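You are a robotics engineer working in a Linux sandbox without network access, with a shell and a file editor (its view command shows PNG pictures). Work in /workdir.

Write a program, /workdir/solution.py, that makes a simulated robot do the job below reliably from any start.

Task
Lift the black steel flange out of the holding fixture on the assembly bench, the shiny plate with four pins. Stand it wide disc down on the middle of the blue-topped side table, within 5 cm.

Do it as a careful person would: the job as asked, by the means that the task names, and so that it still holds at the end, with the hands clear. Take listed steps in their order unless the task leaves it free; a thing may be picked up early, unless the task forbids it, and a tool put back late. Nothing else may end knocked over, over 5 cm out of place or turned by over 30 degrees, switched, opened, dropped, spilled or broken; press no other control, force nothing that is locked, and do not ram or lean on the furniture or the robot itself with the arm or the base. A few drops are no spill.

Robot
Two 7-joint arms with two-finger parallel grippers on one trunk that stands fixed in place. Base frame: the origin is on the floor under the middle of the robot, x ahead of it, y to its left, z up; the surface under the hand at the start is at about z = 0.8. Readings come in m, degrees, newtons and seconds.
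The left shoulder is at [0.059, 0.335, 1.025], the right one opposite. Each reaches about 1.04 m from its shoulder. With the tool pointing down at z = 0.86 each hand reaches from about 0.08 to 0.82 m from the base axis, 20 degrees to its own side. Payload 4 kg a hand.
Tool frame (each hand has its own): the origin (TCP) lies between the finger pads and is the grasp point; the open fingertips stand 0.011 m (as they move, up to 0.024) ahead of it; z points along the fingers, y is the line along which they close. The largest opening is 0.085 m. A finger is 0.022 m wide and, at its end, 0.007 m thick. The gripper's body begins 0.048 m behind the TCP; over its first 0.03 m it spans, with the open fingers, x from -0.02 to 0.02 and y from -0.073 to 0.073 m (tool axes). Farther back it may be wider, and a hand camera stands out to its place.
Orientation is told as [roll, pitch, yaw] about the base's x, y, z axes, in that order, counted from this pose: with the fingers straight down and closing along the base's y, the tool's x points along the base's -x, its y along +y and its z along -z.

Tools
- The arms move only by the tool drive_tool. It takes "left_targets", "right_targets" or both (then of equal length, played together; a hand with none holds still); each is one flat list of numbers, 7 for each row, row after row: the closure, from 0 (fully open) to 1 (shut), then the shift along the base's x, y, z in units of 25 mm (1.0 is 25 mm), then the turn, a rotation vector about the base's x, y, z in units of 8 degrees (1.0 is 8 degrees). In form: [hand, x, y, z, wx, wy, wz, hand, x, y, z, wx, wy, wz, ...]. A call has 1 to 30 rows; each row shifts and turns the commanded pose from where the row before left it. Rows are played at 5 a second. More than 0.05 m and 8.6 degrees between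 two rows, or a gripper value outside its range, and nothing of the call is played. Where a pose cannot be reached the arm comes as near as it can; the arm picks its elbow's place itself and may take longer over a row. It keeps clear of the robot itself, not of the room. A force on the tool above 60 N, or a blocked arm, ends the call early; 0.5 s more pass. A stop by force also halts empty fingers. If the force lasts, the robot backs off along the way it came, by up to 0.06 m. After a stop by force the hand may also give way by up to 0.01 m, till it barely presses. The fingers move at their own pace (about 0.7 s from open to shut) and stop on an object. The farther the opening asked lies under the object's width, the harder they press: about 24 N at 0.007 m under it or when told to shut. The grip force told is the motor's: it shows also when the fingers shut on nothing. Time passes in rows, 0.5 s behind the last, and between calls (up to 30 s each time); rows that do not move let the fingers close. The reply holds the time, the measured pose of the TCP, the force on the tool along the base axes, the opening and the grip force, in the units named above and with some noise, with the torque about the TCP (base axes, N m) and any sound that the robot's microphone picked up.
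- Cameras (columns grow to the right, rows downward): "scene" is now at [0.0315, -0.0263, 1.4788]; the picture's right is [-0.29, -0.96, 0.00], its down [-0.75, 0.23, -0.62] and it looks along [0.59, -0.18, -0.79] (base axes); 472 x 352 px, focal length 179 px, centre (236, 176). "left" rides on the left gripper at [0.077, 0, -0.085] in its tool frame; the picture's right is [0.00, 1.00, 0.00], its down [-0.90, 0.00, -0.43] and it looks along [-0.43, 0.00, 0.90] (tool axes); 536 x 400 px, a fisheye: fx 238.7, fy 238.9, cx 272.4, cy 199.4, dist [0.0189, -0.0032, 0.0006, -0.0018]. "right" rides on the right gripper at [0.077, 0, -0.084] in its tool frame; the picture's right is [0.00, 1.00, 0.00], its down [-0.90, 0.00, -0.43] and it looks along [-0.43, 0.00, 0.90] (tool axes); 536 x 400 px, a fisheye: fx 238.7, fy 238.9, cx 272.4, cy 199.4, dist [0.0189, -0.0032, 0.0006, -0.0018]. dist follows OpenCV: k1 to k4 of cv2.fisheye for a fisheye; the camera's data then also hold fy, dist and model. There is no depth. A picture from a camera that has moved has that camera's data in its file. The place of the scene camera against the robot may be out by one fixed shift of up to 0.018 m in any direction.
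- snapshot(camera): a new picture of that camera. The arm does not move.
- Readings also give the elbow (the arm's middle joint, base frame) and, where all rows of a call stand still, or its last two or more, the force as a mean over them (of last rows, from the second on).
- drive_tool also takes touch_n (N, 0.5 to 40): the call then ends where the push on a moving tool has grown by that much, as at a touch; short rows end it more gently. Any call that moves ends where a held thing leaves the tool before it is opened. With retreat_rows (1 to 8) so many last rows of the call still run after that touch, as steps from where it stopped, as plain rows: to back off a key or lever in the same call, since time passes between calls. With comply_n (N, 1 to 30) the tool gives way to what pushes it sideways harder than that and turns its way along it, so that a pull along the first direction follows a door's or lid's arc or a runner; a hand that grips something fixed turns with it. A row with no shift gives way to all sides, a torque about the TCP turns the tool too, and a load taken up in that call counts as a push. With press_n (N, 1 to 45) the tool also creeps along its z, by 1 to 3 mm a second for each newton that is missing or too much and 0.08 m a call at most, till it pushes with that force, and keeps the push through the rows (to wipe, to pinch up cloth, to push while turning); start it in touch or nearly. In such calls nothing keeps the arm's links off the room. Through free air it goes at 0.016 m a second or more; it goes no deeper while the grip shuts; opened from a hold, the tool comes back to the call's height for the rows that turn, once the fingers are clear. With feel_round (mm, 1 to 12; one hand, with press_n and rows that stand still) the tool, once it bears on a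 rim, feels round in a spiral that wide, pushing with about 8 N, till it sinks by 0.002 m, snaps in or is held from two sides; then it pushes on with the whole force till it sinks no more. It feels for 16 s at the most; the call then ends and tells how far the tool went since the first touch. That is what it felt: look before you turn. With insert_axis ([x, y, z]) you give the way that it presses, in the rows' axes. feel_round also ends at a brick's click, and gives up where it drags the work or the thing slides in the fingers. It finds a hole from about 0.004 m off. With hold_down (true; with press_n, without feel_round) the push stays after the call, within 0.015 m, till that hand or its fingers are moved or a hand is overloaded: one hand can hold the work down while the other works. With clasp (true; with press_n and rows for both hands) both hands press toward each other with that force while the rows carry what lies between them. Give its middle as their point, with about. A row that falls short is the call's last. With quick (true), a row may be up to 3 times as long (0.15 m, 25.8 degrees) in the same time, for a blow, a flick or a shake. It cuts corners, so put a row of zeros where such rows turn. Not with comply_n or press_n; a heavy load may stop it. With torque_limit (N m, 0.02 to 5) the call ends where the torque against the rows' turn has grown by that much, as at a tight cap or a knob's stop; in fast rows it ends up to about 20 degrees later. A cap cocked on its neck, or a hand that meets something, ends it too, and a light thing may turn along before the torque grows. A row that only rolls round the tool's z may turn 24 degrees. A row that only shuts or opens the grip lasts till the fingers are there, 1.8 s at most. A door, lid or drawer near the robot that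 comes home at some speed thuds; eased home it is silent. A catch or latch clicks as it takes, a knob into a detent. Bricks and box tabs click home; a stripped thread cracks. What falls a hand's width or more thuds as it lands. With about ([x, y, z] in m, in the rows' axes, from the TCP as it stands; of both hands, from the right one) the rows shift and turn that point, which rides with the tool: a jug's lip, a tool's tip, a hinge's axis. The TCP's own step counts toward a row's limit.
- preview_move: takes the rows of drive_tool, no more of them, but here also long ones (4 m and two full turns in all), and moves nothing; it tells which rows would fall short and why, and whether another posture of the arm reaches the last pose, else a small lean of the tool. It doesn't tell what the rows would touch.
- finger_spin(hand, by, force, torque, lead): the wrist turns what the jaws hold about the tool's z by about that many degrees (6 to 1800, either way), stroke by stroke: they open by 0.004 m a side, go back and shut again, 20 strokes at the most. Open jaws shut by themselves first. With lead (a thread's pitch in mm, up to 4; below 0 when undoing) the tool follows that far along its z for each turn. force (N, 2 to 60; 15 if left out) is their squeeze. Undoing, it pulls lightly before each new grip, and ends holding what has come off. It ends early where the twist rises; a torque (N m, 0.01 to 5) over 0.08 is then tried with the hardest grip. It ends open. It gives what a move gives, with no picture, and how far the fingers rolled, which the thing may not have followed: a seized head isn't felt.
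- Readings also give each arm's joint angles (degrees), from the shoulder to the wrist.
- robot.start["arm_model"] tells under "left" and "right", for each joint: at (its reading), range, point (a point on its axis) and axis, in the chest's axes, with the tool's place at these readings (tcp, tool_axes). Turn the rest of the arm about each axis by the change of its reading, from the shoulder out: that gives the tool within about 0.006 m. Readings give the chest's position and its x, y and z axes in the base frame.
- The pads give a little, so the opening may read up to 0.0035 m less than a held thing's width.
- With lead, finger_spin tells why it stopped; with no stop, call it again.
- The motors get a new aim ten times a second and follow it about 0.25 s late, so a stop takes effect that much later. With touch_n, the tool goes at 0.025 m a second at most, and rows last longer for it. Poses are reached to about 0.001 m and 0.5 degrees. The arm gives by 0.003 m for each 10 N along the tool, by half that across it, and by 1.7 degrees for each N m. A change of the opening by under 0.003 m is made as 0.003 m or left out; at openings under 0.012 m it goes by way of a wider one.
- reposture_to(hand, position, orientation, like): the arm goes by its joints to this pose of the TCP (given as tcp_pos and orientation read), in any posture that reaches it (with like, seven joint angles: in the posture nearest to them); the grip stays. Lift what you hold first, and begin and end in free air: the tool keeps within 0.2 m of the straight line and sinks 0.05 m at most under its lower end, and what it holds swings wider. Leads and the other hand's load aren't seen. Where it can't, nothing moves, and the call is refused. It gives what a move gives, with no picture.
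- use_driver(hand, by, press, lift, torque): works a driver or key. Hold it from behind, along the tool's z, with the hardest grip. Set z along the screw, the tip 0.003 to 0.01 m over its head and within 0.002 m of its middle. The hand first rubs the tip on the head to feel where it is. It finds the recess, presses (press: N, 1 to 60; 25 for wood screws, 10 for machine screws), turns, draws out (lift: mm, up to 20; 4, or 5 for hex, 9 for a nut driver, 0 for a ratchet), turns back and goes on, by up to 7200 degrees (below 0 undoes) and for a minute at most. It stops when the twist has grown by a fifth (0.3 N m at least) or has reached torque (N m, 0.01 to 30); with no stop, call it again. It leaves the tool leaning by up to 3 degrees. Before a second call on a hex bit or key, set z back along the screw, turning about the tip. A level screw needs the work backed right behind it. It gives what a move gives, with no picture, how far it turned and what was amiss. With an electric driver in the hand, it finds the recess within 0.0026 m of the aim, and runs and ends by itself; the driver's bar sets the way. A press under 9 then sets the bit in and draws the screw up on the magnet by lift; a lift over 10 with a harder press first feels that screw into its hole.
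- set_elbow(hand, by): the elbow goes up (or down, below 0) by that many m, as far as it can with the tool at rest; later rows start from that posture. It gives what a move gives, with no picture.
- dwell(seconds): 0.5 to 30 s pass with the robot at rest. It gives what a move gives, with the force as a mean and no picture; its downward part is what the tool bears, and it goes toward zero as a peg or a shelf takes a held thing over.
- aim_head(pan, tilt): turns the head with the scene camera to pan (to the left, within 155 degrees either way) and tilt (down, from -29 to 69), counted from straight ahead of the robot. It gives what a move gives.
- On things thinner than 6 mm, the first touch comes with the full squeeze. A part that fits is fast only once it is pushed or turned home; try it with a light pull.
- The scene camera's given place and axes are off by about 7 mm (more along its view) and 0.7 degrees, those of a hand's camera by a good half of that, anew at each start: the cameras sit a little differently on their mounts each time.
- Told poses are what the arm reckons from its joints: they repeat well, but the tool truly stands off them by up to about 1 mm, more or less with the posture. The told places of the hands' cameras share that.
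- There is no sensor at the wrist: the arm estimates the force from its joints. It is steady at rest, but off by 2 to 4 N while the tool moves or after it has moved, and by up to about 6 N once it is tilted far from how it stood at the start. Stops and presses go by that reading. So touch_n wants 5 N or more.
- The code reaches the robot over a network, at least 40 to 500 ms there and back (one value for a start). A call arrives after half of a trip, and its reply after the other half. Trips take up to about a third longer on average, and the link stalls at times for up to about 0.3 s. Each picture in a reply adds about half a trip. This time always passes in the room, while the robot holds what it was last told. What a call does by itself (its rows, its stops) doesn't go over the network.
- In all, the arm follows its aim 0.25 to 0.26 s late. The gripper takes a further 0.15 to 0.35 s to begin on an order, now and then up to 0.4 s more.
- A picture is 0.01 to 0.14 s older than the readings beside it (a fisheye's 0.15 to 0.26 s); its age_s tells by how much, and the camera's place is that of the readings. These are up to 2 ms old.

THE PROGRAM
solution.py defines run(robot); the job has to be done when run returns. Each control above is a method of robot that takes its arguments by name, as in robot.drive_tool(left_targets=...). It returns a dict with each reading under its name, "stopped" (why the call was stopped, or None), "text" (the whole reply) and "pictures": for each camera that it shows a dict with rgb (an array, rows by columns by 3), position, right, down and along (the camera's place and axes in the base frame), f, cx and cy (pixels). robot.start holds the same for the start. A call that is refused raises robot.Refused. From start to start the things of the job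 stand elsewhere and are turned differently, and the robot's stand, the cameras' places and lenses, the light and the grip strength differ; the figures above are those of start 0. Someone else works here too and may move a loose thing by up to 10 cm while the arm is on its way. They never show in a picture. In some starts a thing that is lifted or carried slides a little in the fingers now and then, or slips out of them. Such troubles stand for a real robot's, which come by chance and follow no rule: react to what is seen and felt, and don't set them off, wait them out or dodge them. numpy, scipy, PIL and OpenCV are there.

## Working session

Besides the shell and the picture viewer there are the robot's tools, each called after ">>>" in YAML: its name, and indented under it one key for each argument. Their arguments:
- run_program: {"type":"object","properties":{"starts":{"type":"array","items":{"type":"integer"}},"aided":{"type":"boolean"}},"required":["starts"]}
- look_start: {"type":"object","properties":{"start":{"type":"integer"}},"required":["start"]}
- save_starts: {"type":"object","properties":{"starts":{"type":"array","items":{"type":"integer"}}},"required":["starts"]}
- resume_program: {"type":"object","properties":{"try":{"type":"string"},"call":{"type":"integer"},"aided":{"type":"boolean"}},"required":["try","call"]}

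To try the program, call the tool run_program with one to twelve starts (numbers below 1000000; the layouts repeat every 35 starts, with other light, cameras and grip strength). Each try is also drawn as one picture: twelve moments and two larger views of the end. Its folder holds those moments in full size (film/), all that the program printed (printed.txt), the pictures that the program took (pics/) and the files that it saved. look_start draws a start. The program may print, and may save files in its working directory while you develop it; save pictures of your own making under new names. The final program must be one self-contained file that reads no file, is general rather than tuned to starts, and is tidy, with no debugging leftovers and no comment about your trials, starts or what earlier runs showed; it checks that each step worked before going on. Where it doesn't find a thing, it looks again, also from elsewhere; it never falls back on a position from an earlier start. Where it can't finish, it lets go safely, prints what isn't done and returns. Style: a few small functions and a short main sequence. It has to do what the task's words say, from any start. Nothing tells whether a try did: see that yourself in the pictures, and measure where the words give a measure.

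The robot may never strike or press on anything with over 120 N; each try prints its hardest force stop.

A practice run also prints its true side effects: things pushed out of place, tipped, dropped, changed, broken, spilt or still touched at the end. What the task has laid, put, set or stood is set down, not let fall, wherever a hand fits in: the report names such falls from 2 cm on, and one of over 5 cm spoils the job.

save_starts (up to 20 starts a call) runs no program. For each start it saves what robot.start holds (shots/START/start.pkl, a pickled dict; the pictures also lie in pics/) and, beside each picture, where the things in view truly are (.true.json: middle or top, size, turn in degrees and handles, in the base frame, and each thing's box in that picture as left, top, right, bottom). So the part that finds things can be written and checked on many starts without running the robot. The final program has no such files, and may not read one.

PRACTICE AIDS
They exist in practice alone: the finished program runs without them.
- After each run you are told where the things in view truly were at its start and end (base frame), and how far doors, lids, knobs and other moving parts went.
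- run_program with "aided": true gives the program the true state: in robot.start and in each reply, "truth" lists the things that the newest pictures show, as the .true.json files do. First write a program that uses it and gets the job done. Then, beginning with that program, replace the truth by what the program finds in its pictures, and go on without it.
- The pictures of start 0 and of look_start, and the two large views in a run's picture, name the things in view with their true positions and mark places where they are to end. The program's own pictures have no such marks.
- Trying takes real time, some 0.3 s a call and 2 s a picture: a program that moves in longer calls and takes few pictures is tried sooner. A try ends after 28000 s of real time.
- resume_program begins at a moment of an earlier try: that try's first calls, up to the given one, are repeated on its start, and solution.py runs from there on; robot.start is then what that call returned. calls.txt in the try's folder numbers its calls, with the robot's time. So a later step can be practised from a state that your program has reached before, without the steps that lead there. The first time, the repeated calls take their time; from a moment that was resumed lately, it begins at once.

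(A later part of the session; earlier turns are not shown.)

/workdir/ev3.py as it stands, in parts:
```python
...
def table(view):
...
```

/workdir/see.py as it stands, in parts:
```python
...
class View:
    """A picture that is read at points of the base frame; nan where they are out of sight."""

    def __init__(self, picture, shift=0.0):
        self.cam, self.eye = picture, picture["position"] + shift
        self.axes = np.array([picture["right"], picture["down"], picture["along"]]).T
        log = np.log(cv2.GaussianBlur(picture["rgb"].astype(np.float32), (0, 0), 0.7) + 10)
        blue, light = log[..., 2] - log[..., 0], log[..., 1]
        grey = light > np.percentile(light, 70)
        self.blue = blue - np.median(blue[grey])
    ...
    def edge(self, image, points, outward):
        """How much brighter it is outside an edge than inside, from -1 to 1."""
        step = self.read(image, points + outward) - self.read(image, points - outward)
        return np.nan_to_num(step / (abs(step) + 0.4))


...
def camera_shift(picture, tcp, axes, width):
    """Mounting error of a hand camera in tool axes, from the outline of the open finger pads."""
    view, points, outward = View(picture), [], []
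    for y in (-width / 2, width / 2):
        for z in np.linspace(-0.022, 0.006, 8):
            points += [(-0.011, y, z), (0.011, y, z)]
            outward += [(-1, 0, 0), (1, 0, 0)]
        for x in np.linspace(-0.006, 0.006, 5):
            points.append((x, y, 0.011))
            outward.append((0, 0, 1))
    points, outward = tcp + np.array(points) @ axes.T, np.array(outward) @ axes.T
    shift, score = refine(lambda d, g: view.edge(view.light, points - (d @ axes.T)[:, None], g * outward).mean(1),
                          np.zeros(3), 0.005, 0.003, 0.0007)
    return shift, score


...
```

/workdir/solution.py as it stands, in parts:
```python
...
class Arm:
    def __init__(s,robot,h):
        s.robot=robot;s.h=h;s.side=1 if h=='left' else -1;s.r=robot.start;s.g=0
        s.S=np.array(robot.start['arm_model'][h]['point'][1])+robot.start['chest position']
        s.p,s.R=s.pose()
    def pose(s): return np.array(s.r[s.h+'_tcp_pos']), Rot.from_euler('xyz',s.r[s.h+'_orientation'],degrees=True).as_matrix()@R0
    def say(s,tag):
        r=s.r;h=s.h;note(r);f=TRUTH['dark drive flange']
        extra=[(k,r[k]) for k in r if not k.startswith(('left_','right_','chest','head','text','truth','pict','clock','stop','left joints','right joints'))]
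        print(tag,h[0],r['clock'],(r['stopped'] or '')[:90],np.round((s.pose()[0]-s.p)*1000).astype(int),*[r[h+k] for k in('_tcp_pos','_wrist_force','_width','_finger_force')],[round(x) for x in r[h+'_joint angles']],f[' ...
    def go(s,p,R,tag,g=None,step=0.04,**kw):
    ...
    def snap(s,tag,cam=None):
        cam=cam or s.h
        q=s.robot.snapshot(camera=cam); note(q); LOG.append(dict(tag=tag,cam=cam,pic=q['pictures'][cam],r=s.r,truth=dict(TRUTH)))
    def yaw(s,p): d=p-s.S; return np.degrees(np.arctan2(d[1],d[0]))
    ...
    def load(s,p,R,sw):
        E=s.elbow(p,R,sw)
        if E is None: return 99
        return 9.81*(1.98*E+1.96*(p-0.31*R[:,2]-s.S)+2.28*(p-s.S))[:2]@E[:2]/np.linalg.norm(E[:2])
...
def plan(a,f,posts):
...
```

```bash
cd /workdir; cat > main.py <<'E'
"""Lift the steel flange out of its fixture and stand it on the middle of the blue side table.

Where no one arm bears the flange at both places, the first stands it on the near corner of
the table and the second takes it on from there. Lengths are in m, in the base frame.
"""
from collections import namedtuple
from itertools import product

import cv2
import numpy as np
from scipy.spatial.transform import Rotation

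UP = np.array([0.0, 0.0, 1.0])
FINGERS_DOWN = np.diag([-1.0, 1.0, -1.0])

# Shapes of the things; a height counts from the thing's foot.
TABLE_Z = 0.8
DISC_R, DISC_H, HUB_H, RING_R, BORE_R = 0.055, 0.012, 0.065, 0.0215, 0.0125
POST_PITCH, FOOT_R, FOOT_H, COLLAR_R, COLLAR_H, PIN_R, PIN_H = 0.14, 0.024, 0.006, 0.022, 0.058, 0.004, 0.095
BRUSH_H = 0.15

# The arm: link lengths, masses at elbow, wrist and loaded TCP (kg), what the shoulder bears (N m).
UPPER_ARM, FOREARM, HAND = 0.4208, 0.3143, 0.31
MASSES = (1.98, 1.96, 2.28)
SHOULDER_LIMIT = 32.5
ELBOW_UP, ELBOW_OUT = 10, 70
# The gripper as boxes in tool axes: half x, half y, first z, last z.
GRIPPER = np.array([[0.0135, 0.05, -0.01, 0.024], [0.0135, 0.067, -0.09, -0.01],
                    [0.02, 0.045, -0.09, -0.025], [0.04, 0.04, -0.3, -0.07]])
OPEN, AJAR, SHUT = 0.0, 0.22, 1.0

HOVER, CLEARANCE, SAFE_Z, TOLERANCE, ATTEMPTS = 0.13, 0.032, 1.1, 0.025, 14

Table = namedtuple("Table", "centre sides half")
Flange = namedtuple("Flange", "foot axis")
Grasp = namedtuple("Grasp", "yaw tilt height swivel")


class Unfinished(Exception):
    """The job cannot be taken any further."""


# Geometry

def norm(v):
    return np.linalg.norm(v, axis=-1)


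def unit(v):
    return v / norm(v)[..., None]


def apart(a, b):
    """Distance in plan."""
    return norm(a[..., :2] - b[..., :2])


def at_height(points, z):
    return points * [1, 1, 0] + np.multiply.outer(z, UP)


def heading(degrees):
    a = np.radians(degrees)
    return np.stack([np.cos(a), np.sin(a), 0 * a], -1)


def grid(centre, half, step):
    """Level square of points round centre."""
    g = np.arange(-half, half + step / 2, step)
    return centre + np.stack(np.meshgrid(g, g, [0.0], indexing="ij"), -1).reshape(-1, 3)


def tool_axes(yaw, tilt, axis=UP):
    """Fingers pointing down the axis, their tips tilted toward yaw, the camera on that side."""
    lean = Rotation.from_rotvec(np.cross(UP, axis) / np.sinc(np.arccos(axis[2]) / np.pi))
    angles = np.stack(np.broadcast_arrays(yaw, -tilt, 180), -1)
    return (lean * Rotation.from_euler("ZYZ", angles, degrees=True)).as_matrix() @ FINGERS_DOWN


def nearest_on(table, points, inset):
    """Nearest places on the table that are at least inset from its edges."""
    local = (points - table.centre) @ table.sides.T
    return table.centre + np.clip(local, inset - table.half, table.half - inset) @ table.sides


# Seeing

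class View:
    """A picture that is read at points of the base frame; nan where they are out of sight."""

    def __init__(self, picture, shift=0.0):
        self.cam, self.eye = picture, picture["position"] + shift
        self.axes = np.array([picture["right"], picture["down"], picture["along"]]).T
        log = np.log(cv2.GaussianBlur(picture["rgb"].astype(np.float32), (0, 0), 0.7) + 10)
        blue, light = log[..., 2] - log[..., 0], log[..., 1]
        bright = light > np.percentile(light, 70)
        self.blue = blue - np.median(blue[bright])
        self.light = light - np.median(light[bright])
        self.ground = self.light + 1.5 * self.blue

    def pixels(self, points):
        x, y, z = np.moveaxis(np.float32((points - self.eye) @ self.axes), -1, 0)
        cam = self.cam
        if cam.get("model") == "fisheye":
            r = np.hypot(x, y) + 1e-9
            t = np.arctan2(r, z)
            s = np.where(t < 1.08, t * np.polyval(np.float32([*cam["dist"][::-1], 1]), t * t), 9) / r
        else:
            s = 1 / np.maximum(z, 1e-3)
        return cam["cx"] + cam["f"] * x * s, cam["cy"] + cam.get("fy", cam["f"]) * y * s

    def read(self, image, points):
        u, v = (np.float32(a).reshape(len(a), -1) for a in self.pixels(points))
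        return cv2.remap(image, u, v, cv2.INTER_LINEAR, borderValue=np.nan).reshape(points.shape[:-1])

    def edge(self, image, points, outward):
        """How much brighter it is outside an edge than inside, from -1 to 1."""
        step = self.read(image, points + outward) - self.read(image, points - outward)
        return np.nan_to_num(step / (abs(step) + 0.4))


def best_fit(score, candidates, spread, gap=0.006):
    """Parameters that score best, by a random search that narrows round the best candidates."""
    rng, pool = np.random.default_rng(0), candidates
    for k, width in enumerate(np.geomspace(gap, gap / 6, 13)):
        scores = np.concatenate([score(part, width) for part in np.array_split(pool, len(pool) // 5000 + 1)])
        best = pool[np.argsort(-scores)[:30]]
        pool = np.vstack([best, rng.normal(rng.choice(best, 1200), np.multiply(spread, 0.72 ** k))])
    return best[0], score(best[:1], 0.002)[0]


def camera_shift(view, tcp, axes, width):
    """Mounting error of a hand camera in tool axes, from the outline of the open finger pads."""
    outline = []
    for y in (-width / 2, width / 2):
        outline += [(0.011 * x, y, z, x, 0, 0) for x in (-1, 1) for z in np.linspace(-0.022, 0.006, 8)]
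        outline += [(x, y, 0.011, 0, 0, 1) for x in np.linspace(-0.006, 0.006, 5)]
    points, outward = np.hsplit(np.array(outline), 2)

    def score(shifts, gap):
        return view.edge(view.light, tcp + (points - shifts[:, None]) @ axes.T, gap * outward @ axes.T).mean(1)
    shift, quality = best_fit(score, np.zeros((1, 3)), 0.005, 0.0036)
    return shift if quality > 0.45 else None


def find_table(view):
    """The blue patch of a table top's size."""
    step, count = 0.005, 401
    points = grid([0.7, 0.0, TABLE_Z], step * (count - 1) / 2, step).reshape(count, count, 3)
    blue = (view.read(view.blue, points) > 0.15) & (view.read(view.light, points) > -1.1)
    patches, labels = cv2.connectedComponents(cv2.morphologyEx(np.uint8(blue), cv2.MORPH_OPEN, np.ones((7, 7))))
    for label in range(1, patches):
        centre, size, yaw = cv2.minAreaRect(np.float32(points[labels == label][:, :2]))
        filled = np.sum(labels == label) * step ** 2 / np.prod(size)
        if 0.5 < min(size) < 0.63 < max(size) < 0.74 and filled > 0.6:
            return Table(np.array([*centre, TABLE_Z]), heading([yaw, yaw + 90]), np.array(size) / 2)
    return None


def dark_spots(view, arms):
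    """Places within reach that look like a dark disc on a brighter ground, the likeliest first."""
    points = grid([0.7, 0.0, TABLE_Z + 0.07], 0.7, 0.009)
    sight = unit(points - view.eye)
    hidden = np.min([norm(np.cross(sight, arm.pos + 0.08 * UP - view.eye)) for arm in arms], 0) < 0.12
    near = np.min([apart(points, arm.shoulder) for arm in arms], 0) < 0.9
    points, rays = points[near & ~hidden & (points[:, 0] > 0.35)], heading(np.arange(0, 360, 20))
    disc = view.read(view.light + 2 * abs(view.blue), points[:, None] + DISC_H * UP + 0.75 * DISC_R * rays)
    around = view.read(view.ground, points[:, None] + np.vstack([0.075 * rays, 0.1 * rays]))
    contrast = np.nan_to_num(np.percentile(around, 35, axis=1).clip(max=0) - np.median(disc, axis=1))
    while contrast.max() > 0.3:
        spot = points[contrast.argmax()]
        contrast[apart(points, spot) < 0.15] = 0
        yield spot


def axis_of(lean):
    angle = norm(lean)[..., None]
    return np.concatenate([lean * np.sinc(angle / np.pi), np.cos(angle)], -1)


def flange_score(view, poses, gap):
    """Fit of the dark disc, the hub's bright ring and its bore; a pose is foot and lean (rad)."""
    foot, axis = poses[:, None, :3], axis_of(poses[:, None, 3:])
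    a = np.linspace(0, 2 * np.pi, 32, endpoint=False)[:, None]
    across = unit(np.cross(axis, [1.0, 0.01, 0.0]))
    rays = np.cos(a) * across + np.sin(a) * np.cross(axis, across)
    far_side = np.sum(rays * (view.eye - foot), -1, keepdims=True) < DISC_R
    rim = view.edge(view.ground, foot + far_side * DISC_H * axis + DISC_R * rays, gap * rays)
    rays, top = rays[:, ::2], foot + HUB_H * axis
    ring = view.edge(view.light, top + RING_R * rays, -gap * rays)
    bore = abs(view.edge(view.light, top + BORE_R * rays, gap * rays))
    return 0.6 * rim.mean(1) + 0.25 * ring.mean(1) + 0.15 * bore.mean(1)


def find_flange(view, near):
    """The flange near a place, standing or leaning."""
    def score(poses, gap):
        return flange_score(view, poses, gap)
    spread = [0.004, 0.004, 0.012, 0.1, 0.1]
    feet = np.vstack([grid(at_height(near, TABLE_Z + rise), 0.15, 0.006) for rise in (0, 0.035, 0.07)])
    pose, quality = best_fit(score, np.pad(feet, ((0, 0), (0, 2))), spread)
    if quality < 0.5:
        feet = pose[:3] + np.outer(np.linspace(-0.05, 0.05, 11), unit(view.eye - pose[:3]))
        leaning = [[*foot, *lean[:2]] for foot, lean in product(feet, grid(0, 0.8, 0.05))]
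        pose, quality = best_fit(score, np.vstack([pose, leaning]), spread)
    if quality < 0.4:
        return None
    return Flange(pose[:3], axis_of(pose[3:]) if norm(pose[3:]) > 0.05 else UP)


def find_posts(view, near):
    """Feet of the fixture's four posts, each a dark foot partly hidden by a bright collar."""
    rays = heading(np.arange(0, 360, 24))

    def feet_of(poses):
        return poses[..., None, :3] + POST_PITCH / np.sqrt(2) * heading(poses[..., 3:] + np.arange(45, 360, 90))

    def score(poses, gap):
        feet = feet_of(poses).reshape(-1, 1, 3)
        facing = np.sum(unit(view.eye - feet) * rays, -1)
        foot = view.edge(view.light, feet + FOOT_H * UP + FOOT_R * rays, gap * rays)
        collar = view.edge(view.light, feet + COLLAR_H * UP + COLLAR_R * rays, -gap * rays)
        return (foot * (facing > -0.1) + collar * (facing > 0)).reshape(len(poses), -1).mean(1)
    poses = np.array([[*centre, yaw] for centre, yaw in product(grid(near, 0.18, 0.008), range(0, 90, 6))])
    pose, quality = best_fit(score, poses, [0.004, 0.004, 0.003, 3], 0.005)
    return at_height(feet_of(pose), near[2]) if quality > 0.26 else None


def find_brush(view, near):
    """Places on the bench over which a thin, upright stick of wood may stand."""
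    feet = grid(near, 0.42, 0.005)
    stem = feet[:, None] + np.linspace(0.5, 0.87, 6)[:, None] * BRUSH_H * UP
    aside = 0.028 * unit(np.cross(stem - view.eye, UP))
    beside = np.minimum(view.read(view.blue, stem + aside), view.read(view.blue, stem - aside)).clip(max=0)
    wooden = np.sum(beside - view.read(view.blue, stem) > 0.2, 1) >= 5
    return np.unique(np.round(feet[wooden] / 0.02) * 0.02, axis=0)


# Moving

class Arm:
    """One arm, with the pose and closure that it was last told."""

    def __init__(self, robot, hand):
        self.robot, self.hand, self.side = robot, hand, 1 if hand == "left" else -1
        self.shoulder = np.add(robot.start["arm_model"][hand]["point"][1], robot.start["chest position"])
        self.reply, self.closure, self.shift, self.unladen, self.parked = robot.start, OPEN, np.zeros(3), 0.0, False
        self.pos, self.axes = self.measured()

    def reading(self, name):
        return self.reply[f"{self.hand}_{name}"]

    def measured(self):
        turn = Rotation.from_euler("xyz", self.reading("orientation"), degrees=True)
        return np.array(self.reading("tcp_pos")), turn.as_matrix() @ FINGERS_DOWN

    def grips(self):
        return self.closure == SHUT and 0.04 < self.reading("width") < 0.056

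    def bears(self):
        return self.grips() and self.reading("finger_force") > 10 and self.reading("wrist_force")[2] < self.unladen - 6

    def bearing(self, points):
        offset = points - self.shoulder
        return np.degrees(np.arctan2(offset[..., 1], offset[..., 0]))

    def elbow(self, pos, axes, swivel):
        """The elbow, from the shoulder, when swung outward by swivel degrees from its highest place."""
        wrist = pos - HAND * axes[..., 2] - self.shoulder
        span, along, swivel = norm(wrist)[..., None], unit(wrist), np.radians(swivel)[..., None]
        left = unit(np.cross(UP, along))
        middle = (UPPER_ARM ** 2 - FOREARM ** 2 + span ** 2) / (2 * span)
        swing = np.cos(swivel) * np.cross(along, left) + self.side * np.sin(swivel) * left
        return middle * along + np.sqrt((UPPER_ARM ** 2 - middle ** 2).clip(0)) * swing

    def overload(self, pos, axes, swivel):
        """N m by which holding the flange there overtaxes the shoulder; large near full stretch."""
        elbow, tcp = self.elbow(pos, axes, swivel), pos - self.shoulder
        wrist = tcp - HAND * axes[..., 2]
        moment = 9.81 * sum(mass * place for mass, place in zip(MASSES, (elbow, wrist, tcp)))
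        torque = np.sum(moment[..., :2] * unit(elbow[..., :2]), -1)
        return (torque - SHOULDER_LIMIT).clip(0) + 500 * (norm(wrist) - 0.715).clip(0)

    def follow(self, poses, step=0.045, **options):
        """Drive through poses (place, axes); False where the way was cut short."""
        rows, self.parked = [], False
        for pos, axes in poses:
            shift, turn = pos - self.pos, Rotation.from_matrix(axes @ self.axes.T).as_rotvec(degrees=True)
            count = int(max(norm(shift) / step, norm(turn) / 7)) + 1
            rows += [[self.closure, *shift / count / 0.025, *turn / count / 8]] * count
            self.pos, self.axes = pos, axes
        for part in np.array_split(rows, (len(rows) + 29) // 30):
            self.reply = self.robot.drive_tool(**{f"{self.hand}_targets": part.ravel().tolist()}, **options)
            if self.reply["stopped"]:
                break
        if self.reply["stopped"] or self.closure != SHUT:
            self.pos, self.axes = self.measured()
        return not self.reply["stopped"]

    def move(self, pos, **options):
        return self.follow([(pos, self.axes)], **options)

    def grip(self, closure):
        self.closure = closure
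        self.move(self.pos)

    def travel(self, pos, axes):
        """Go a long way with an open hand, rising first."""
        self.closure = OPEN
        risen = at_height(self.pos, max(self.pos[2], min(pos[2], SAFE_Z)))
        if not self.follow([(risen, self.axes), (pos, axes)]):
            raise Unfinished(f"the {self.hand} arm's way is blocked")

    def rest_pose(self):
        return self.shoulder + 0.45 * heading(10.0 * self.side) + 0.17 * UP, tool_axes(10 * self.side, 15)

    def ready(self):
        """Take up the working posture, at rest beside the work."""
        pos, axes = self.rest_pose()
        orientation = Rotation.from_matrix(axes @ FINGERS_DOWN).as_euler("xyz", degrees=True)
        self.reply = self.robot.reposture_to(hand=self.hand, position=pos.tolist(), orientation=orientation.tolist(),
                                             like=[-20, 30, -15, 70, 10, 60, 0])
        self.pos, self.axes = self.measured()
        self.parked = norm(self.pos - pos) < 0.02

    def park(self):
        if not self.parked:
            self.travel(*self.rest_pose())
            self.parked = True

    def swing_elbow(self, swivel):
        height = self.shoulder[2] + self.elbow(self.pos, self.axes, swivel)[2]
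        if height < self.reading("elbow")[2] - 0.02:
            self.reply = self.robot.set_elbow(hand=self.hand, by=float(height - self.reading("elbow")[2]))

    def look(self):
        picture = self.robot.snapshot(camera=self.hand)["pictures"][self.hand]
        tcp, axes = self.measured()
        if self.closure == OPEN:
            shift = camera_shift(View(picture), tcp, axes, self.reading("width"))
            self.shift = self.shift if shift is None else shift
        return View(picture, axes @ self.shift)

    def views(self, place, height):
        """Views down on a place from above it, then from either side of that."""
        yaw, distance = self.bearing(place), apart(place, self.shoulder)
        back = np.interp(distance, (0.5, 0.7, 0.9), (0.06, 0.12, 0.26))
        for aside in (0, 0.06, -0.06):
            pos = place - back * heading(yaw) + aside * heading(yaw + 90) + height * UP
            self.travel(pos, tool_axes(yaw, np.interp(distance, (0.5, 0.7), (15, 25))))
            yield self.look()


def head_view(robot):
    return View(robot.snapshot(camera="scene")["pictures"]["scene"])


def head_views(robot):
    """What the head sees as it stands, then turned ahead and to either side."""
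    yield head_view(robot)
    for pan in (30, -30, 0):
        robot.aim_head(pan=pan, tilt=50)
        yield head_view(robot)


def first_find(views, find, *args):
    return next((found for found in (find(view, *args) for view in views) if found is not None), None)


# The job

class Workplace:
    """The table, and what stands up from the bench as columns: x, y, top, radius."""

    def __init__(self, robot, arms):
        rough = first_find(head_views(robot), find_table)
        if rough is None:
            raise Unfinished("the blue side table is not to be seen")
        self.table_arm, self.bench_arm = sorted(arms, key=lambda arm: apart(arm.shoulder, rough.centre))
        self.table = first_find(self.table_arm.views(rough.centre, 0.4), find_table)
        if self.table is None:
            raise Unfinished("the middle of the side table cannot be made out")
        self.robot, self.posts, self.bench_z, self.columns = robot, None, TABLE_Z, np.zeros((0, 4))

    def note_bench(self, arm, flange):
        """Find the posts round the flange and the brush, with the arm over them."""
        if self.posts is None:
            self.posts = first_find(arm.views(flange.foot, 0.22), find_posts, flange.foot)
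            if self.posts is None:
                raise Unfinished("the pins of the fixture cannot be made out")
            self.bench_z = flange.foot[2]
        between = at_height((self.posts.mean(0) + self.table.centre) / 2, self.bench_z)
        brush = np.vstack([find_brush(view, between) for view in (head_view(self.robot), arm.look())])
        parts = (self.posts, COLLAR_H, FOOT_R), (self.posts, PIN_H, PIN_R), (brush, BRUSH_H, 0.045)
        self.columns = np.array([(x, y, self.bench_z + h, r) for feet, h, r in parts for x, y, _ in feet])

    def room(self, points):
        """Distances in plan from points to the side of each column."""
        return apart(points[..., None, :], self.columns) - self.columns[:, 3]

    def passing_height(self, points):
        """Height at which the foot of the flange passes safely over these places."""
        over_table = apart(nearest_on(self.table, points, DISC_R + 0.02), points) < 1e-6
        tops = np.where(self.room(points) < DISC_R + 0.035, self.columns[:, 2], 0).max(-1)
        return np.maximum(np.where(over_table, TABLE_Z, self.bench_z), tops) + CLEARANCE

    def arm_for(self, place):
        near = apart(place, self.table_arm.shoulder) < max(0.7, apart(place, self.bench_arm.shoulder))
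        return self.table_arm if near else self.bench_arm

    def goal_for(self, arm):
        return self.table.centre if arm is self.table_arm else nearest_on(self.table, arm.shoulder, 0.13)

    def is_done(self, flange):
        return flange.axis is UP and norm(flange.foot - self.table.centre) < TOLERANCE


def guesses(robot, arms, last):
    """Places where the flange may be: where it was last, then what the head sees."""
    if last is not None:
        yield last
    for arm in arms:
        arm.park()
    for view in head_views(robot):
        yield from dark_spots(view, arms)


def locate(robot, arms, work, last):
    """The flange, and the arm that is to take it, looking down on it."""
    for guess in guesses(robot, arms, last):
        arm = work.arm_for(guess)
        for other in arms:
            if other is not arm:
                other.park()
        flange = first_find(arm.views(guess, 0.24), find_flange, guess)
        if flange is not None:
            return arm, flange
    raise Unfinished("the flange is not to be seen with its hub upward")


def gripper_room(pos, axes, columns):
    """Least distance from the gripper, in each of many poses, to the tops of the columns."""
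    points = np.array([(x, y, top - depth) + r * ray for x, y, top, r in columns
                       for ray, depth in product(heading(np.arange(0, 360, 30)), (0, 0.015, 0.03))]).reshape(-1, 3)
    room = np.ones(len(pos))
    x, y, z = np.moveaxis((points - pos[:, None]) @ axes, -1, 0)
    for half_x, half_y, first, last in GRIPPER:
        outside = np.stack([abs(x) - half_x, abs(y) - half_y, np.maximum(first - z, z - last)], -1).clip(0)
        room = np.minimum(room, norm(outside).min(1, initial=1))
    return room


def plan_grasp(arm, work, flange):
    """A deep, upright grasp of the hub that clears the posts and that the shoulder bears."""
    options = product(range(-40, 41, 5), range(13, 57, 3), (0.043, 0.047, 0.051, 0.055, 0.058), (ELBOW_UP, ELBOW_OUT))
    turn, tilt, height, swivel = np.array(list(options)).T
    yaw, goal = arm.bearing(flange.foot) + turn, work.goal_for(arm)
    pos, axes = flange.foot + np.outer(height, flange.axis), tool_axes(yaw, tilt, flange.axis)
    held = ((pos, axes), (pos + HOVER * UP, axes), (pos + HOVER * UP, tool_axes(yaw, tilt)),
            (goal + np.outer(height, UP), tool_axes(arm.bearing(goal), tilt)))
    overload = np.max([arm.overload(*pose, swivel) for pose in held], 0)
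    room = gripper_room(pos, axes, work.columns[work.room(flange.foot) < 0.2])
    cost = (tilt / 10 + abs(turn) / 40 + 150 * height + swivel / 60
            + 1.5 * overload + 10 * (overload - 1.1).clip(0) + 400 * (0.012 - room).clip(0))
    return Grasp(*(values[cost.argmin()] for values in (yaw, tilt, height, swivel)))


def plan_route(arm, work, start, grasp):
    """Places for the foot of the flange on a low curve to the goal, between the posts and round the brush."""
    goal, t = work.goal_for(arm), np.linspace(0, 1, 40)[:, None]
    low, high = np.minimum(start, goal), np.maximum(start, goal)
    bends = np.array(list(product(np.linspace(low[0], high[0] + 0.35, 25), np.linspace(low[1], high[1], 9), [0])))
    paths = at_height((1 - t) ** 2 * start + 2 * t * (1 - t) * bends[:, None] + t ** 2 * goal, 0)
    steps = norm(np.diff(paths, axis=1, prepend=paths[:, :1]))
    gone = steps.cumsum(1)
    ramps = (abs(gone[:, None] - gone[..., None]) - 0.03).clip(0)
    paths = at_height(paths, np.max(work.passing_height(paths)[:, None] - ramps, -1))
    axes = tool_axes(arm.bearing(paths).ravel(), grasp.tilt).reshape(*paths.shape, 3)
    overload = arm.overload(paths + grasp.height * UP, axes, grasp.swivel)
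    crowding = (1 - work.room(paths).min(-1) / (DISC_R - 0.01)).clip(0)
    cost = np.sum(steps * (1 + 5 * (paths[..., 2] - TABLE_Z) + 5 * crowding + 3 * overload), 1)
    best = cost.argmin()
    even = np.linspace(0, gone[best, -1], int(gone[best, -1] / 0.02) + 2)
    return np.stack([np.interp(even, gone[best], values) for values in paths[best].T], -1)


def take(arm, work, flange):
    """Shut the fingers on the hub, after a last look from close by; gives the flange and the grasp."""
    for _ in range(4):
        grasp = plan_grasp(arm, work, flange)
        axes, arm.closure = tool_axes(grasp.yaw, grasp.tilt, flange.axis), AJAR
        arm.follow([(flange.foot + HOVER * flange.axis, axes)])
        if grasp.swivel == ELBOW_OUT:
            arm.swing_elbow(grasp.swivel)
        before, flange = flange, find_flange(arm.look(), flange.foot)
        if flange is None:
            return None
        if apart(flange.foot, before.foot) < 0.005 and norm(flange.axis - before.axis) < 0.1:
            arm.unladen = arm.reading("wrist_force")[2]
            way = [(flange.foot + height * flange.axis, axes) for height in (0.11, grasp.height)]
            if not arm.follow(way, step=0.005, touch_n=10):
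                return None
            arm.grip(SHUT)
            return (flange, grasp) if arm.grips() else None
    return None


def carry(arm, work, flange, grasp):
    """Raise the flange, edge it away from the nearest post, lift it out and bring it over the goal."""
    places = grid(flange.foot + 0.018 * UP, 0.012, 0.002)
    room = work.room(places).min(-1).clip(max=DISC_R + 0.01)
    free, hold = places[np.argmax(room - 0.1 * apart(places, flange.foot))], grasp.height * flange.axis
    route = plan_route(arm, work, free, grasp)
    top = at_height(free, max(free[2], route[0, 2] + DISC_R * norm(flange.axis[:2])))
    if not (arm.follow([(arm.pos + 0.018 * UP, arm.axes), (free + hold, arm.axes)], step=0.005) and arm.bears()
            and arm.move(top + hold, step=0.008) and arm.bears()):
        return False
    route = np.vstack([top, route[1:], work.goal_for(arm) + CLEARANCE * UP])
    yaws = arm.bearing(route) + np.linspace(grasp.yaw - arm.bearing(top), 0, len(route))
    return arm.follow(zip(route + grasp.height * UP, tool_axes(yaws, grasp.tilt)), step=0.03) and arm.bears()


def let_go(arm):
    """Lower what is held till it is borne, open and draw back; True if it was set down by touch."""
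    if arm.closure == SHUT and not arm.bears():
        arm.grip(SHUT)
    stood = arm.bears() and not arm.move(at_height(arm.pos, TABLE_Z + 0.02), step=0.003, touch_n=14) and arm.grips()
    if arm.closure != OPEN:
        arm.grip(AJAR)
        across = arm.axes[:, 1]
        arm.move(arm.pos + 0.08 * unit(UP - across[2] * across), step=0.02)
    return stood


def move_flange(robot, arms):
    work, last, stood = Workplace(robot, arms), None, False
    for _ in range(ATTEMPTS):
        arm, flange = locate(robot, arms, work, last)
        if stood and work.is_done(flange):
            return
        if arm is work.arm_for(flange.foot):
            work.note_bench(arm, flange)
            taken = take(arm, work, flange)
            carried = taken is not None and carry(arm, work, *taken)
            flange = flange._replace(foot=at_height(arm.pos, np.clip(arm.pos[2] - 0.08, TABLE_Z, work.bench_z)))
            stood = let_go(arm) and carried
        last = flange.foot
    raise Unfinished("the flange could not be kept in the fingers")


def run(robot):
    arms = [Arm(robot, "left"), Arm(robot, "right")]
    try:
        for arm in arms:
            arm.ready()
        move_flange(robot, arms)
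        for arm in arms:
            arm.park()
        print("The flange stands on the middle of the side table.")
    except (Unfinished, robot.Refused) as reason:
        for arm in arms:
            let_go(arm)
        print(f"Not done: the flange is not known to stand on the middle of the side table: {reason}.")
E
cat > dbg.py <<'E'


# ---- development harness
import pickle as _pk, time as _tm, traceback as _tb
_LOG=[]; _TXT=[]
def _fmt(x):
    if isinstance(x,(np.ndarray,list,tuple)) and not hasattr(x,'_fields'):
        try: return str(np.round(np.array(x,float),4).tolist())
        except Exception: return '('+', '.join(_fmt(y) for y in x)+')'
    if hasattr(x,'_fields'): return type(x).__name__+'('+', '.join(_fmt(y) for y in x)+')'
    if isinstance(x,(float,np.floating)): return f'{x:.3f}'
    return str(x)[:60]
_TR={}
class _Rb:
    def __init__(s,r): s.r=r; s.start=r.start; s.Refused=r.Refused; s.last=r.start
    def __getattr__(s,n):
        def f(**k):
            q=getattr(s.r,n)(**k)
            for t in q.get('truth',[]): _TR[t['name']]=t
            fl=_TR.get('dark drive flange',{}); fl=f"T{fl.get('centre')} {fl.get('tilt')}" if fl else ''
            if n=='snapshot':
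                _LOG.append(dict(cam=k['camera'],pic=q['pictures'][k['camera']],r={a:b for a,b in s.last.items() if a not in('pictures','text')},truth=dict(_TR)))
                _TXT.append(f"  snap {len(_LOG)-1} {k['camera']} {fl}")
            else:
                s.last=q; h=k.get('hand') or ('left' if 'left_targets' in k else 'right')
                ex=[(a,q[a]) for a in q if not a.startswith(('left_','right_','chest','head','text','truth','pict','clock','stop','left joints','right joints'))]
                _TXT.append(f"  {n[:5]} {h[0]} t{q['clock']} n{len(k.get(h+'_targets',[]))//7} {q[h+'_tcp_pos']} F{q[h+'_wrist_force']} w{q[h+'_width']} g{q[h+'_finger_force']} e{np.round(q[h+'_elbow'],2).tolist()} j{[round(x) for x in q[h+'_joint angles']]} {(q['stopped'] or '')[:80]} {ex or ''} {fl}")
            return q
        return f
def _wrap(name,show=lambda r:_fmt(r)):
    g=globals()[name]
    def f(*a,**k):
        t=_tm.process_time(); r=g(*a,**k); _TXT.append(f"{name} {_tm.process_time()-t:.1f}s {show(r)}"); return r
    globals()[name]=f
for _n in('find_table','find_flange','find_posts','camera_shift','plan_grasp','carry','let_go'): _wrap(_n)
_wrap('best_fit',lambda r:f'q={r[1]:.2f}'); _wrap('find_brush',lambda r:f'{len(r)} {_fmt(r[::4,:2])}'); _wrap('plan_route',lambda r:_fmt(np.round(r[::4],2)))
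_run=run
def run(robot):
    try: _run(_Rb(robot))
    except Exception: print(_tb.format_exc()[-900:])
    finally:
        _pk.dump(_LOG,open('log.pkl','wb')); open('log.txt','w').write('\n'.join(_TXT)+'\n')
E
cat main.py dbg.py > solution.py
cat > t1.py <<'E'
import pickle,time,types
from main import *
np.set_printoptions(precision=3,suppress=True,linewidth=170)
for s in (3,8,7,0,5,9):
    L=pickle.load(open(f'runs/008_start{s}/log.pkl','rb')); st=pickle.load(open(f'shots/{s}/start.pkl','rb'))
    rb=types.SimpleNamespace(start=st); arms=[Arm(rb,'left'),Arm(rb,'right')]
    w=Workplace.__new__(Workplace); w.table=find_table(View(L[0]['pic'])); print(s,w.table.centre,find_table(View(st['pictures']['scene'])).centre)
    w.table_arm,w.bench_arm=sorted(arms,key=lambda a:apart(a.shoulder,w.table.centre)); a=w.bench_arm
    a.reply=L[1]['r']; a.pos,a.axes=a.measured()
    rb.snapshot=lambda camera:dict(pictures={camera:st['pictures']['scene'] if camera=='scene' else L[1]['pic']})
    t=time.time(); v=a.look(); f=find_flange(v,np.array(L[1]['truth']['dark drive flange']['centre'])); print(f,time.time()-t)
    a.views=lambda *x:[v]; w.robot=rb; w.posts=None; t=time.time(); w.note_bench(a,f); print(len(w.columns),time.time()-t)
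    t=time.time(); g=plan_grasp(a,w,f); print(np.array(g),time.time()-t)
    t=time.time(); r=plan_route(a,w,f.foot,g); print(r[::3].T,time.time()-t)
    a=w.table_arm; f=Flange(w.goal_for(w.bench_arm),UP); g=plan_grasp(a,w,f); print(np.array(g)); r=plan_route(a,w,f.foot,g); print(r[::3].T)
E
python t1.py
```

```text
3 [ 0.665 -0.37   0.8  ] [ 0.658 -0.369  0.8  ]
Flange(foot=array([0.789, 0.301, 0.87 ]), axis=array([0., 0., 1.])) 0.3893449306488037
23 1.274576187133789
[-2.665 25.     0.043 70.   ] 0.8337094783782959
[[ 0.789  0.73   0.675  0.627  0.587  0.555  0.53   0.51   0.493  0.481  0.47   0.462]
 [ 0.301  0.294  0.273  0.239  0.195  0.145  0.092  0.036 -0.021 -0.078 -0.137 -0.195]
 [ 0.997  0.997  0.997  0.993  0.935  0.902  0.902  0.902  0.902  0.902  0.902  0.875]] 0.049607038497924805
[15.758 13.     0.043 10.   ]
[[ 0.46   0.507  0.555  0.602  0.649]
 [-0.215 -0.251 -0.287 -0.322 -0.358]
 [ 0.832  0.832  0.832  0.832  0.832]]
8 [ 0.7   -0.323  0.8  ] [ 0.705 -0.315  0.8  ]
Flange(foot=array([0.841, 0.352, 0.872]), axis=array([0., 0., 1.])) 0.3629262447357178
23 1.141977310180664
[-3.653 40.     0.043 70.   ] 0.33097267150878906
[[ 0.841  0.783  0.727  0.677  0.635  0.601  0.574  0.552  0.534  0.52   0.509  0.5  ]
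 [ 0.352  0.346  0.328  0.297  0.256  0.208  0.157  0.102  0.046 -0.011 -0.068 -0.126]
 [ 0.999  0.999  0.999  0.99   0.932  0.904  0.904  0.904  0.904  0.904  0.904  0.893]] 0.05065441131591797
[21.43  13.     0.043 10.   ]
[[ 0.495  0.542  0.59   0.637  0.684]
 [-0.165 -0.201 -0.238 -0.274 -0.31 ]
 [ 0.832  0.832  0.832  0.832  0.832]]
7 [ 0.66 -0.42  0.8 ] [ 0.658 -0.442  0.8  ]
Flange(foot=array([0.808, 0.285, 0.87 ]), axis=array([0., 0., 1.])) 0.42534732818603516
27 1.1223387718200684
[11.174 31.     0.043 70.   ] 0.22669124603271484
[[ 0.808  0.804  0.792  0.772  0.747  0.716  0.682  0.644  0.604  0.561  0.517  0.471]
 [ 0.285  0.226  0.167  0.111  0.057  0.006 -0.043 -0.089 -0.133 -0.175 -0.215 -0.253]
 [ 0.997  0.997  0.997  0.997  0.977  0.917  0.902  0.902  0.902  0.902  0.902  0.863]] 0.05182194709777832
[10.116 13.     0.043 10.   ]
[[ 0.455  0.502  0.55   0.597  0.644]
 [-0.265 -0.301 -0.337 -0.372 -0.408]
 [ 0.832  0.832  0.832  0.832  0.832]]
0 [ 0.655 -0.373  0.8  ] [ 0.67  -0.375  0.8  ]
Flange(foot=array([0.685, 0.298, 0.87 ]), axis=array([0., 0., 1.])) 0.3694038391113281
14 1.067845344543457
[-3.411 16.     0.043 10.   ] 0.29007411003112793
[[ 0.685  0.655  0.63   0.606  0.582  0.558  0.535  0.512  0.488  0.465]
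 [ 0.298  0.248  0.195  0.142  0.089  0.035 -0.018 -0.072 -0.125 -0.179]
 [ 0.997  0.997  0.994  0.939  0.902  0.902  0.902  0.902  0.902  0.887]] 0.041345834732055664
[17.122 13.     0.043 10.   ]
[[ 0.45   0.497  0.545  0.592  0.639]
 [-0.215 -0.251 -0.288 -0.324 -0.36 ]
 [ 0.832  0.832  0.832  0.832  0.832]]
5 [0.74 0.27 0.8 ] [0.733 0.27  0.8  ]
Flange(foot=array([ 0.58 , -0.406,  0.87 ]), axis=array([0., 0., 1.])) 0.3497755527496338
22 1.1377711296081543
[-2.719 13.     0.043 10.   ] 0.5733211040496826
[[ 0.58   0.6    0.618  0.632  0.642  0.646  0.643  0.63   0.604  0.566]
 [-0.406 -0.351 -0.295 -0.238 -0.18  -0.122 -0.063 -0.006  0.047  0.091]
 [ 0.997  1.004  1.051  1.052  1.052  1.052  1.052  1.052  1.029  0.97 ]] 0.04842495918273926
[-24.921  19.      0.043  10.   ]
[[0.535 0.582 0.63  0.677 0.724]
 [0.115 0.151 0.187 0.222 0.258]
 [0.832 0.832 0.832 0.832 0.832]]
9 [0.688 0.22  0.8  ] [0.707 0.237 0.8  ]
Flange(foot=array([ 0.539, -0.566,  0.869]), axis=array([0., 0., 1.])) 0.3632216453552246
14 1.1160104274749756
[-20.796  13.      0.043  10.   ] 0.409146785736084
[[ 0.539  0.542  0.544  0.546  0.548  0.549  0.548  0.547  0.544  0.538  0.525  0.49 ]
 [-0.566 -0.506 -0.447 -0.388 -0.328 -0.269 -0.209 -0.15  -0.091 -0.031  0.027  0.07 ]
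 [ 0.996  0.996  0.996  0.996  1.034  1.051  1.051  1.051  1.051  1.032  0.972  0.913]] 0.041521310806274414
[-31.777  13.      0.043  10.   ]
[[0.49  0.536 0.581 0.627 0.672]
 [0.07  0.105 0.139 0.174 0.208]
 [0.832 0.832 0.832 0.832 0.832]]
```

```bash
cd /workdir; python - <<'E'
s=open('main.py').read()
def rep(a,b):
    global s
    assert s.count(a)==1,a
    s=s.replace(a,b)
rep("from itertools import product","from itertools import chain, product")
rep("""        self.reply, self.closure, self.shift, self.unladen, self.parked = robot.start, OPEN, np.zeros(3), 0.0, False
""","""        self.reply, self.closure, self.parked, self.unladen = robot.start, OPEN, False, 0.0
        self.shift, self.view = np.zeros(3), None
""")
rep("""        return View(picture, axes @ self.shift)
""","""        self.view = View(picture, axes @ self.shift)
        return self.view
""")
rep("first_find(arm.views(flange.foot, 0.22), find_posts, flange.foot)","first_find(chain([arm.view], arm.views(flange.foot, 0.2)), find_posts, flange.foot)")
rep("""(head_view(self.robot), arm.look())])
""","""(head_view(self.robot), arm.view)])
        brush = brush[~self.over_table(brush, 0)]
""")
rep("BRUSH_H, 0.045)","BRUSH_H, 0.03)")
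rep("""    def passing_height(self, points):
        \"\"\"Height at which the foot of the flange passes safely over these places.\"\"\"
        over_table = apart(nearest_on(self.table, points, DISC_R + 0.02), points) < 1e-6
        tops = np.where(self.room(points) < DISC_R + 0.035, self.columns[:, 2], 0).max(-1)
        return np.maximum(np.where(over_table, TABLE_Z, self.bench_z), tops) + CLEARANCE
""","""    def over_table(self, points, inset=DISC_R + 0.02):
        return apart(nearest_on(self.table, points, inset), points) < 1e-6

    def beneath(self, points):
        return at_height(points, np.where(self.over_table(points), TABLE_Z, self.bench_z))

    def passing_height(self, points):
        \"\"\"Height at which the foot of the flange passes safely over these places.\"\"\"
        tops = np.where(self.room(points) < DISC_R + 0.035, self.columns[:, 2], 0).max(-1)
        return np.maximum(self.beneath(points)[..., 2], tops) + CLEARANCE
""")
rep("""    if arm.closure == SHUT and not arm.bears():
        arm.grip(SHUT)
    stood = arm.bears() and not arm.move(at_height(arm.pos, TABLE_Z + 0.02), step=0.003, touch_n=14) and arm.grips()
""","""    stood = False
    if arm.closure == SHUT and not arm.bears():
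        arm.grip(SHUT)
    if arm.grips():
        arm.move(at_height(arm.pos, TABLE_Z + 0.02), step=0.003, touch_n=14)
        stood = arm.grips() and "force" in (arm.reply["stopped"] or "")
""")
rep("""        if arm is work.arm_for(flange.foot):
            work.note_bench(arm, flange)
            taken = take(arm, work, flange)
            carried = taken is not None and carry(arm, work, *taken)
            flange = flange._replace(foot=at_height(arm.pos, np.clip(arm.pos[2] - 0.08, TABLE_Z, work.bench_z)))
            stood = let_go(arm) and carried
        last = flange.foot
""","""        last = flange.foot
        if arm is work.arm_for(flange.foot):
            if work.posts is None or not work.over_table(flange.foot):
                work.note_bench(arm, flange)
            taken = take(arm, work, flange)
            carried = taken is not None and carry(arm, work, *taken)
            stood = let_go(arm) and carried
            last = work.beneath(arm.pos)
""")
open('main.py','w').write(s)
E
sed -i 's/a.views=lambda \*x:\[v\]/a.views=lambda *x:[]/' t1.py; python t1.py | tail -22; cat main.py dbg.py > solution.py
```

```text
5 [0.74 0.27 0.8 ] [0.733 0.27  0.8  ]
Flange(foot=array([ 0.58 , -0.406,  0.87 ]), axis=array([0., 0., 1.])) 0.3444182872772217
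22 0.9596707820892334
[-2.719 13.     0.043 10.   ] 0.3248584270477295
[[ 0.58   0.596  0.61   0.623  0.632  0.637  0.638  0.629  0.608  0.57 ]
 [-0.406 -0.349 -0.292 -0.235 -0.177 -0.118 -0.059 -0.001  0.053  0.097]
 [ 0.997  0.997  1.042  1.052  1.052  1.052  1.052  1.051  0.996  0.937]] 0.04741692543029785
[-24.921  19.      0.043  10.   ]
[[0.535 0.582 0.63  0.677 0.724]
 [0.115 0.151 0.187 0.222 0.258]
 [0.832 0.832 0.832 0.832 0.832]]
9 [0.688 0.22  0.8  ] [0.707 0.237 0.8  ]
Flange(foot=array([ 0.539, -0.566,  0.869]), axis=array([0., 0., 1.])) 0.3350958824157715
14 0.9960169792175293
[-20.796  13.      0.043  10.   ] 0.28241825103759766
[[ 0.539  0.54   0.541  0.542  0.542  0.542  0.54   0.537  0.533  0.526  0.514  0.49 ]
 [-0.566 -0.507 -0.449 -0.39  -0.332 -0.273 -0.215 -0.157 -0.098 -0.04   0.017  0.07 ]
 [ 0.996  0.996  0.996  0.996  0.999  1.049  1.051  1.051  1.051  1.031  0.973  0.914]] 0.041966915130615234
[-31.777  13.      0.043  10.   ]
[[0.49  0.536 0.581 0.627 0.672]
 [0.07  0.105 0.139 0.174 0.208]
 [0.832 0.832 0.832 0.832 0.832]]
```

>>> run_program:
  starts: [0,3,5,7,8,9,10,26]
  aided: true

```text
start 0: the program ran to its end; ended at 95 s after 37 calls; force stops 0; side effects: none; picture: runs/009_start0/film.png
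truly, at the start (base frame, m): dark drive flange middle [0.686, 0.298, 0.902], turned 85.0 degrees; side table top [0.66, -0.37, 0.8], turned -90.0 degrees
truly, at the end (base frame, m): dark drive flange middle [0.657, -0.374, 0.832], turned 11.0 degrees; side table top [0.66, -0.37, 0.8], turned -90.0 degrees
truly, parts that move: air valve turns from 0 (shut) to 90 (open) degrees: 0 at the start, 0 to 0 on the way, 0 at the end; check button slides from 0 (shut) to 4 (open) mm: -0 at the start, -0 to -0 on the way, -0 at the end
The flange stands on the middle of the side table.

start 3: the program ran to its end; ended at 182 s after 89 calls; force stops 0; side effects: none; picture: runs/009_start3/film.png
truly, at the start (base frame, m): dark drive flange middle [0.79, 0.3, 0.902], turned -90.0 degrees; side table top [0.66, -0.37, 0.8], turned -90.0 degrees
truly, at the end (base frame, m): dark drive flange middle [0.663, -0.37, 0.832], turned 171.0 degrees; side table top [0.66, -0.37, 0.8], turned -90.0 degrees
truly, parts that move: air valve turns from 0 (shut) to 90 (open) degrees: 0 at the start, 0 to 0 on the way, 0 at the end; check button slides from 0 (shut) to 4 (open) mm: -0 at the start, -0 to -0 on the way, -0 at the end
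The flange stands on the middle of the side table.

start 5: the program ran to its end; ended at 113 s after 44 calls; force stops 0; side effects: none; picture: runs/009_start5/film.png
truly, at the start (base frame, m): dark drive flange middle [0.581, -0.405, 0.902], turned 106.0 degrees; side table top [0.74, 0.27, 0.8], turned 90.0 degrees; grease brush middle [0.536, -0.13, 0.936], turned 90.0 degrees; brush pot middle [0.536, -0.13, 0.89], turned 90.0 degrees
truly, at the end (base frame, m): dark drive flange middle [0.741, 0.27, 0.832], turned 160.0 degrees; side table top [0.74, 0.27, 0.8], turned 90.0 degrees; grease brush middle [0.536, -0.13, 0.936], turned 90.0 degrees; air valve middle [0.524, -0.705, 0.906], turned to 0.0 degrees (shut 0.0, open 90.0); brush pot middle [0.536, -0.13, 0.89], turned 90.0 degrees
truly, parts that move: air valve turns from 0 (shut) to 90 (open) degrees: 0 at the start, 0 to 0 on the way, 0 at the end; check button slides from 0 (shut) to 4 (open) mm: -0 at the start, -0 to -0 on the way, -0 at the end
The flange stands on the middle of the side table.

start 7: the program ran to its end; ended at 100 s after 38 calls; force stops 0; side effects: none; picture: runs/009_start7/film.png
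truly, at the start (base frame, m): dark drive flange middle [0.809, 0.285, 0.902], turned -179.0 degrees; side table top [0.66, -0.42, 0.8], turned -90.0 degrees
truly, at the end (base frame, m): dark drive flange middle [0.657, -0.423, 0.832], turned 97.0 degrees; side table top [0.66, -0.42, 0.8], turned -90.0 degrees
truly, parts that move: air valve turns from 0 (shut) to 90 (open) degrees: 0 at the start, 0 to 0 on the way, 0 at the end; check button slides from 0 (shut) to 4 (open) mm: -0 at the start, -0 to -0 on the way, -0 at the end
The flange stands on the middle of the side table.

start 8: the program ran to its end; ended at 96 s after 38 calls; force stops 0; side effects: none; picture: runs/009_start8/film.png
truly, at the start (base frame, m): dark drive flange middle [0.84, 0.35, 0.902], turned -90.0 degrees; side table top [0.71, -0.32, 0.8], turned -90.0 degrees
truly, at the end (base frame, m): dark drive flange middle [0.705, -0.318, 0.832], turned -143.0 degrees; side table top [0.71, -0.32, 0.8], turned -90.0 degrees
truly, parts that move: air valve turns from 0 (shut) to 90 (open) degrees: 0 at the start, 0 to 0 on the way, 0 at the end; check button slides from 0 (shut) to 4 (open) mm: -0 at the start, -0 to -0 on the way, -0 at the end
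The flange stands on the middle of the side table.

start 9: the program ran to its end; ended at 92 s after 37 calls; force stops 0; side effects: none; picture: runs/009_start9/film.png
truly, at the start (base frame, m): dark drive flange middle [0.54, -0.567, 0.902], turned -92.0 degrees; side table top [0.69, 0.22, 0.8], turned 90.0 degrees; grease brush middle [0.428, -0.18, 0.936], turned 90.0 degrees; brush pot middle [0.428, -0.18, 0.89], turned 90.0 degrees
truly, at the end (base frame, m): dark drive flange middle [0.691, 0.222, 0.832], turned -9.0 degrees; side table top [0.69, 0.22, 0.8], turned 90.0 degrees; grease brush middle [0.428, -0.18, 0.936], turned 90.0 degrees; brush pot middle [0.428, -0.18, 0.89], turned 90.0 degrees
truly, parts that move: air valve turns from 0 (shut) to 90 (open) degrees: 0 at the start, 0 to 0 on the way, 0 at the end; check button slides from 0 (shut) to 4 (open) mm: -0 at the start, -0 to -0 on the way, -0 at the end
The flange stands on the middle of the side table.

start 10: the program ran to its end; ended at 146 s after 62 calls; force stops 0; side effects: none; picture: runs/009_start10/film.png
truly, at the start (base frame, m): dark drive flange middle [0.84, 0.25, 0.902], turned -90.0 degrees; side table top [0.71, -0.42, 0.8], turned -90.0 degrees
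truly, at the end (base frame, m): dark drive flange middle [0.712, -0.42, 0.832], turned -142.0 degrees; side table top [0.71, -0.42, 0.8], turned -90.0 degrees
truly, parts that move: air valve turns from 0 (shut) to 90 (open) degrees: 0 at the start, 0 to 0 on the way, 0 at the end; check button slides from 0 (shut) to 4 (open) mm: -0 at the start, -0 to -0 on the way, -0 at the end
The flange stands on the middle of the side table.

start 26: the program ran to its end; ended at 102 s after 45 calls; force stops 0; side effects: none; picture: runs/009_start26/film.png
truly, at the start (base frame, m): dark drive flange middle [0.817, 0.334, 0.902], turned -95.0 degrees; side table top [0.66, -0.32, 0.8], turned -90.0 degrees
truly, at the end (base frame, m): dark drive flange middle [0.662, -0.32, 0.832], turned -146.0 degrees; side table top [0.66, -0.32, 0.8], turned -90.0 degrees
truly, parts that move: air valve turns from 0 (shut) to 90 (open) degrees: 0 at the start, 0 to 0 on the way, 0 at the end; check button slides from 0 (shut) to 4 (open) mm: -0 at the start, -0 to -0 on the way, -0 at the end
The flange stands on the middle of the side table.
```

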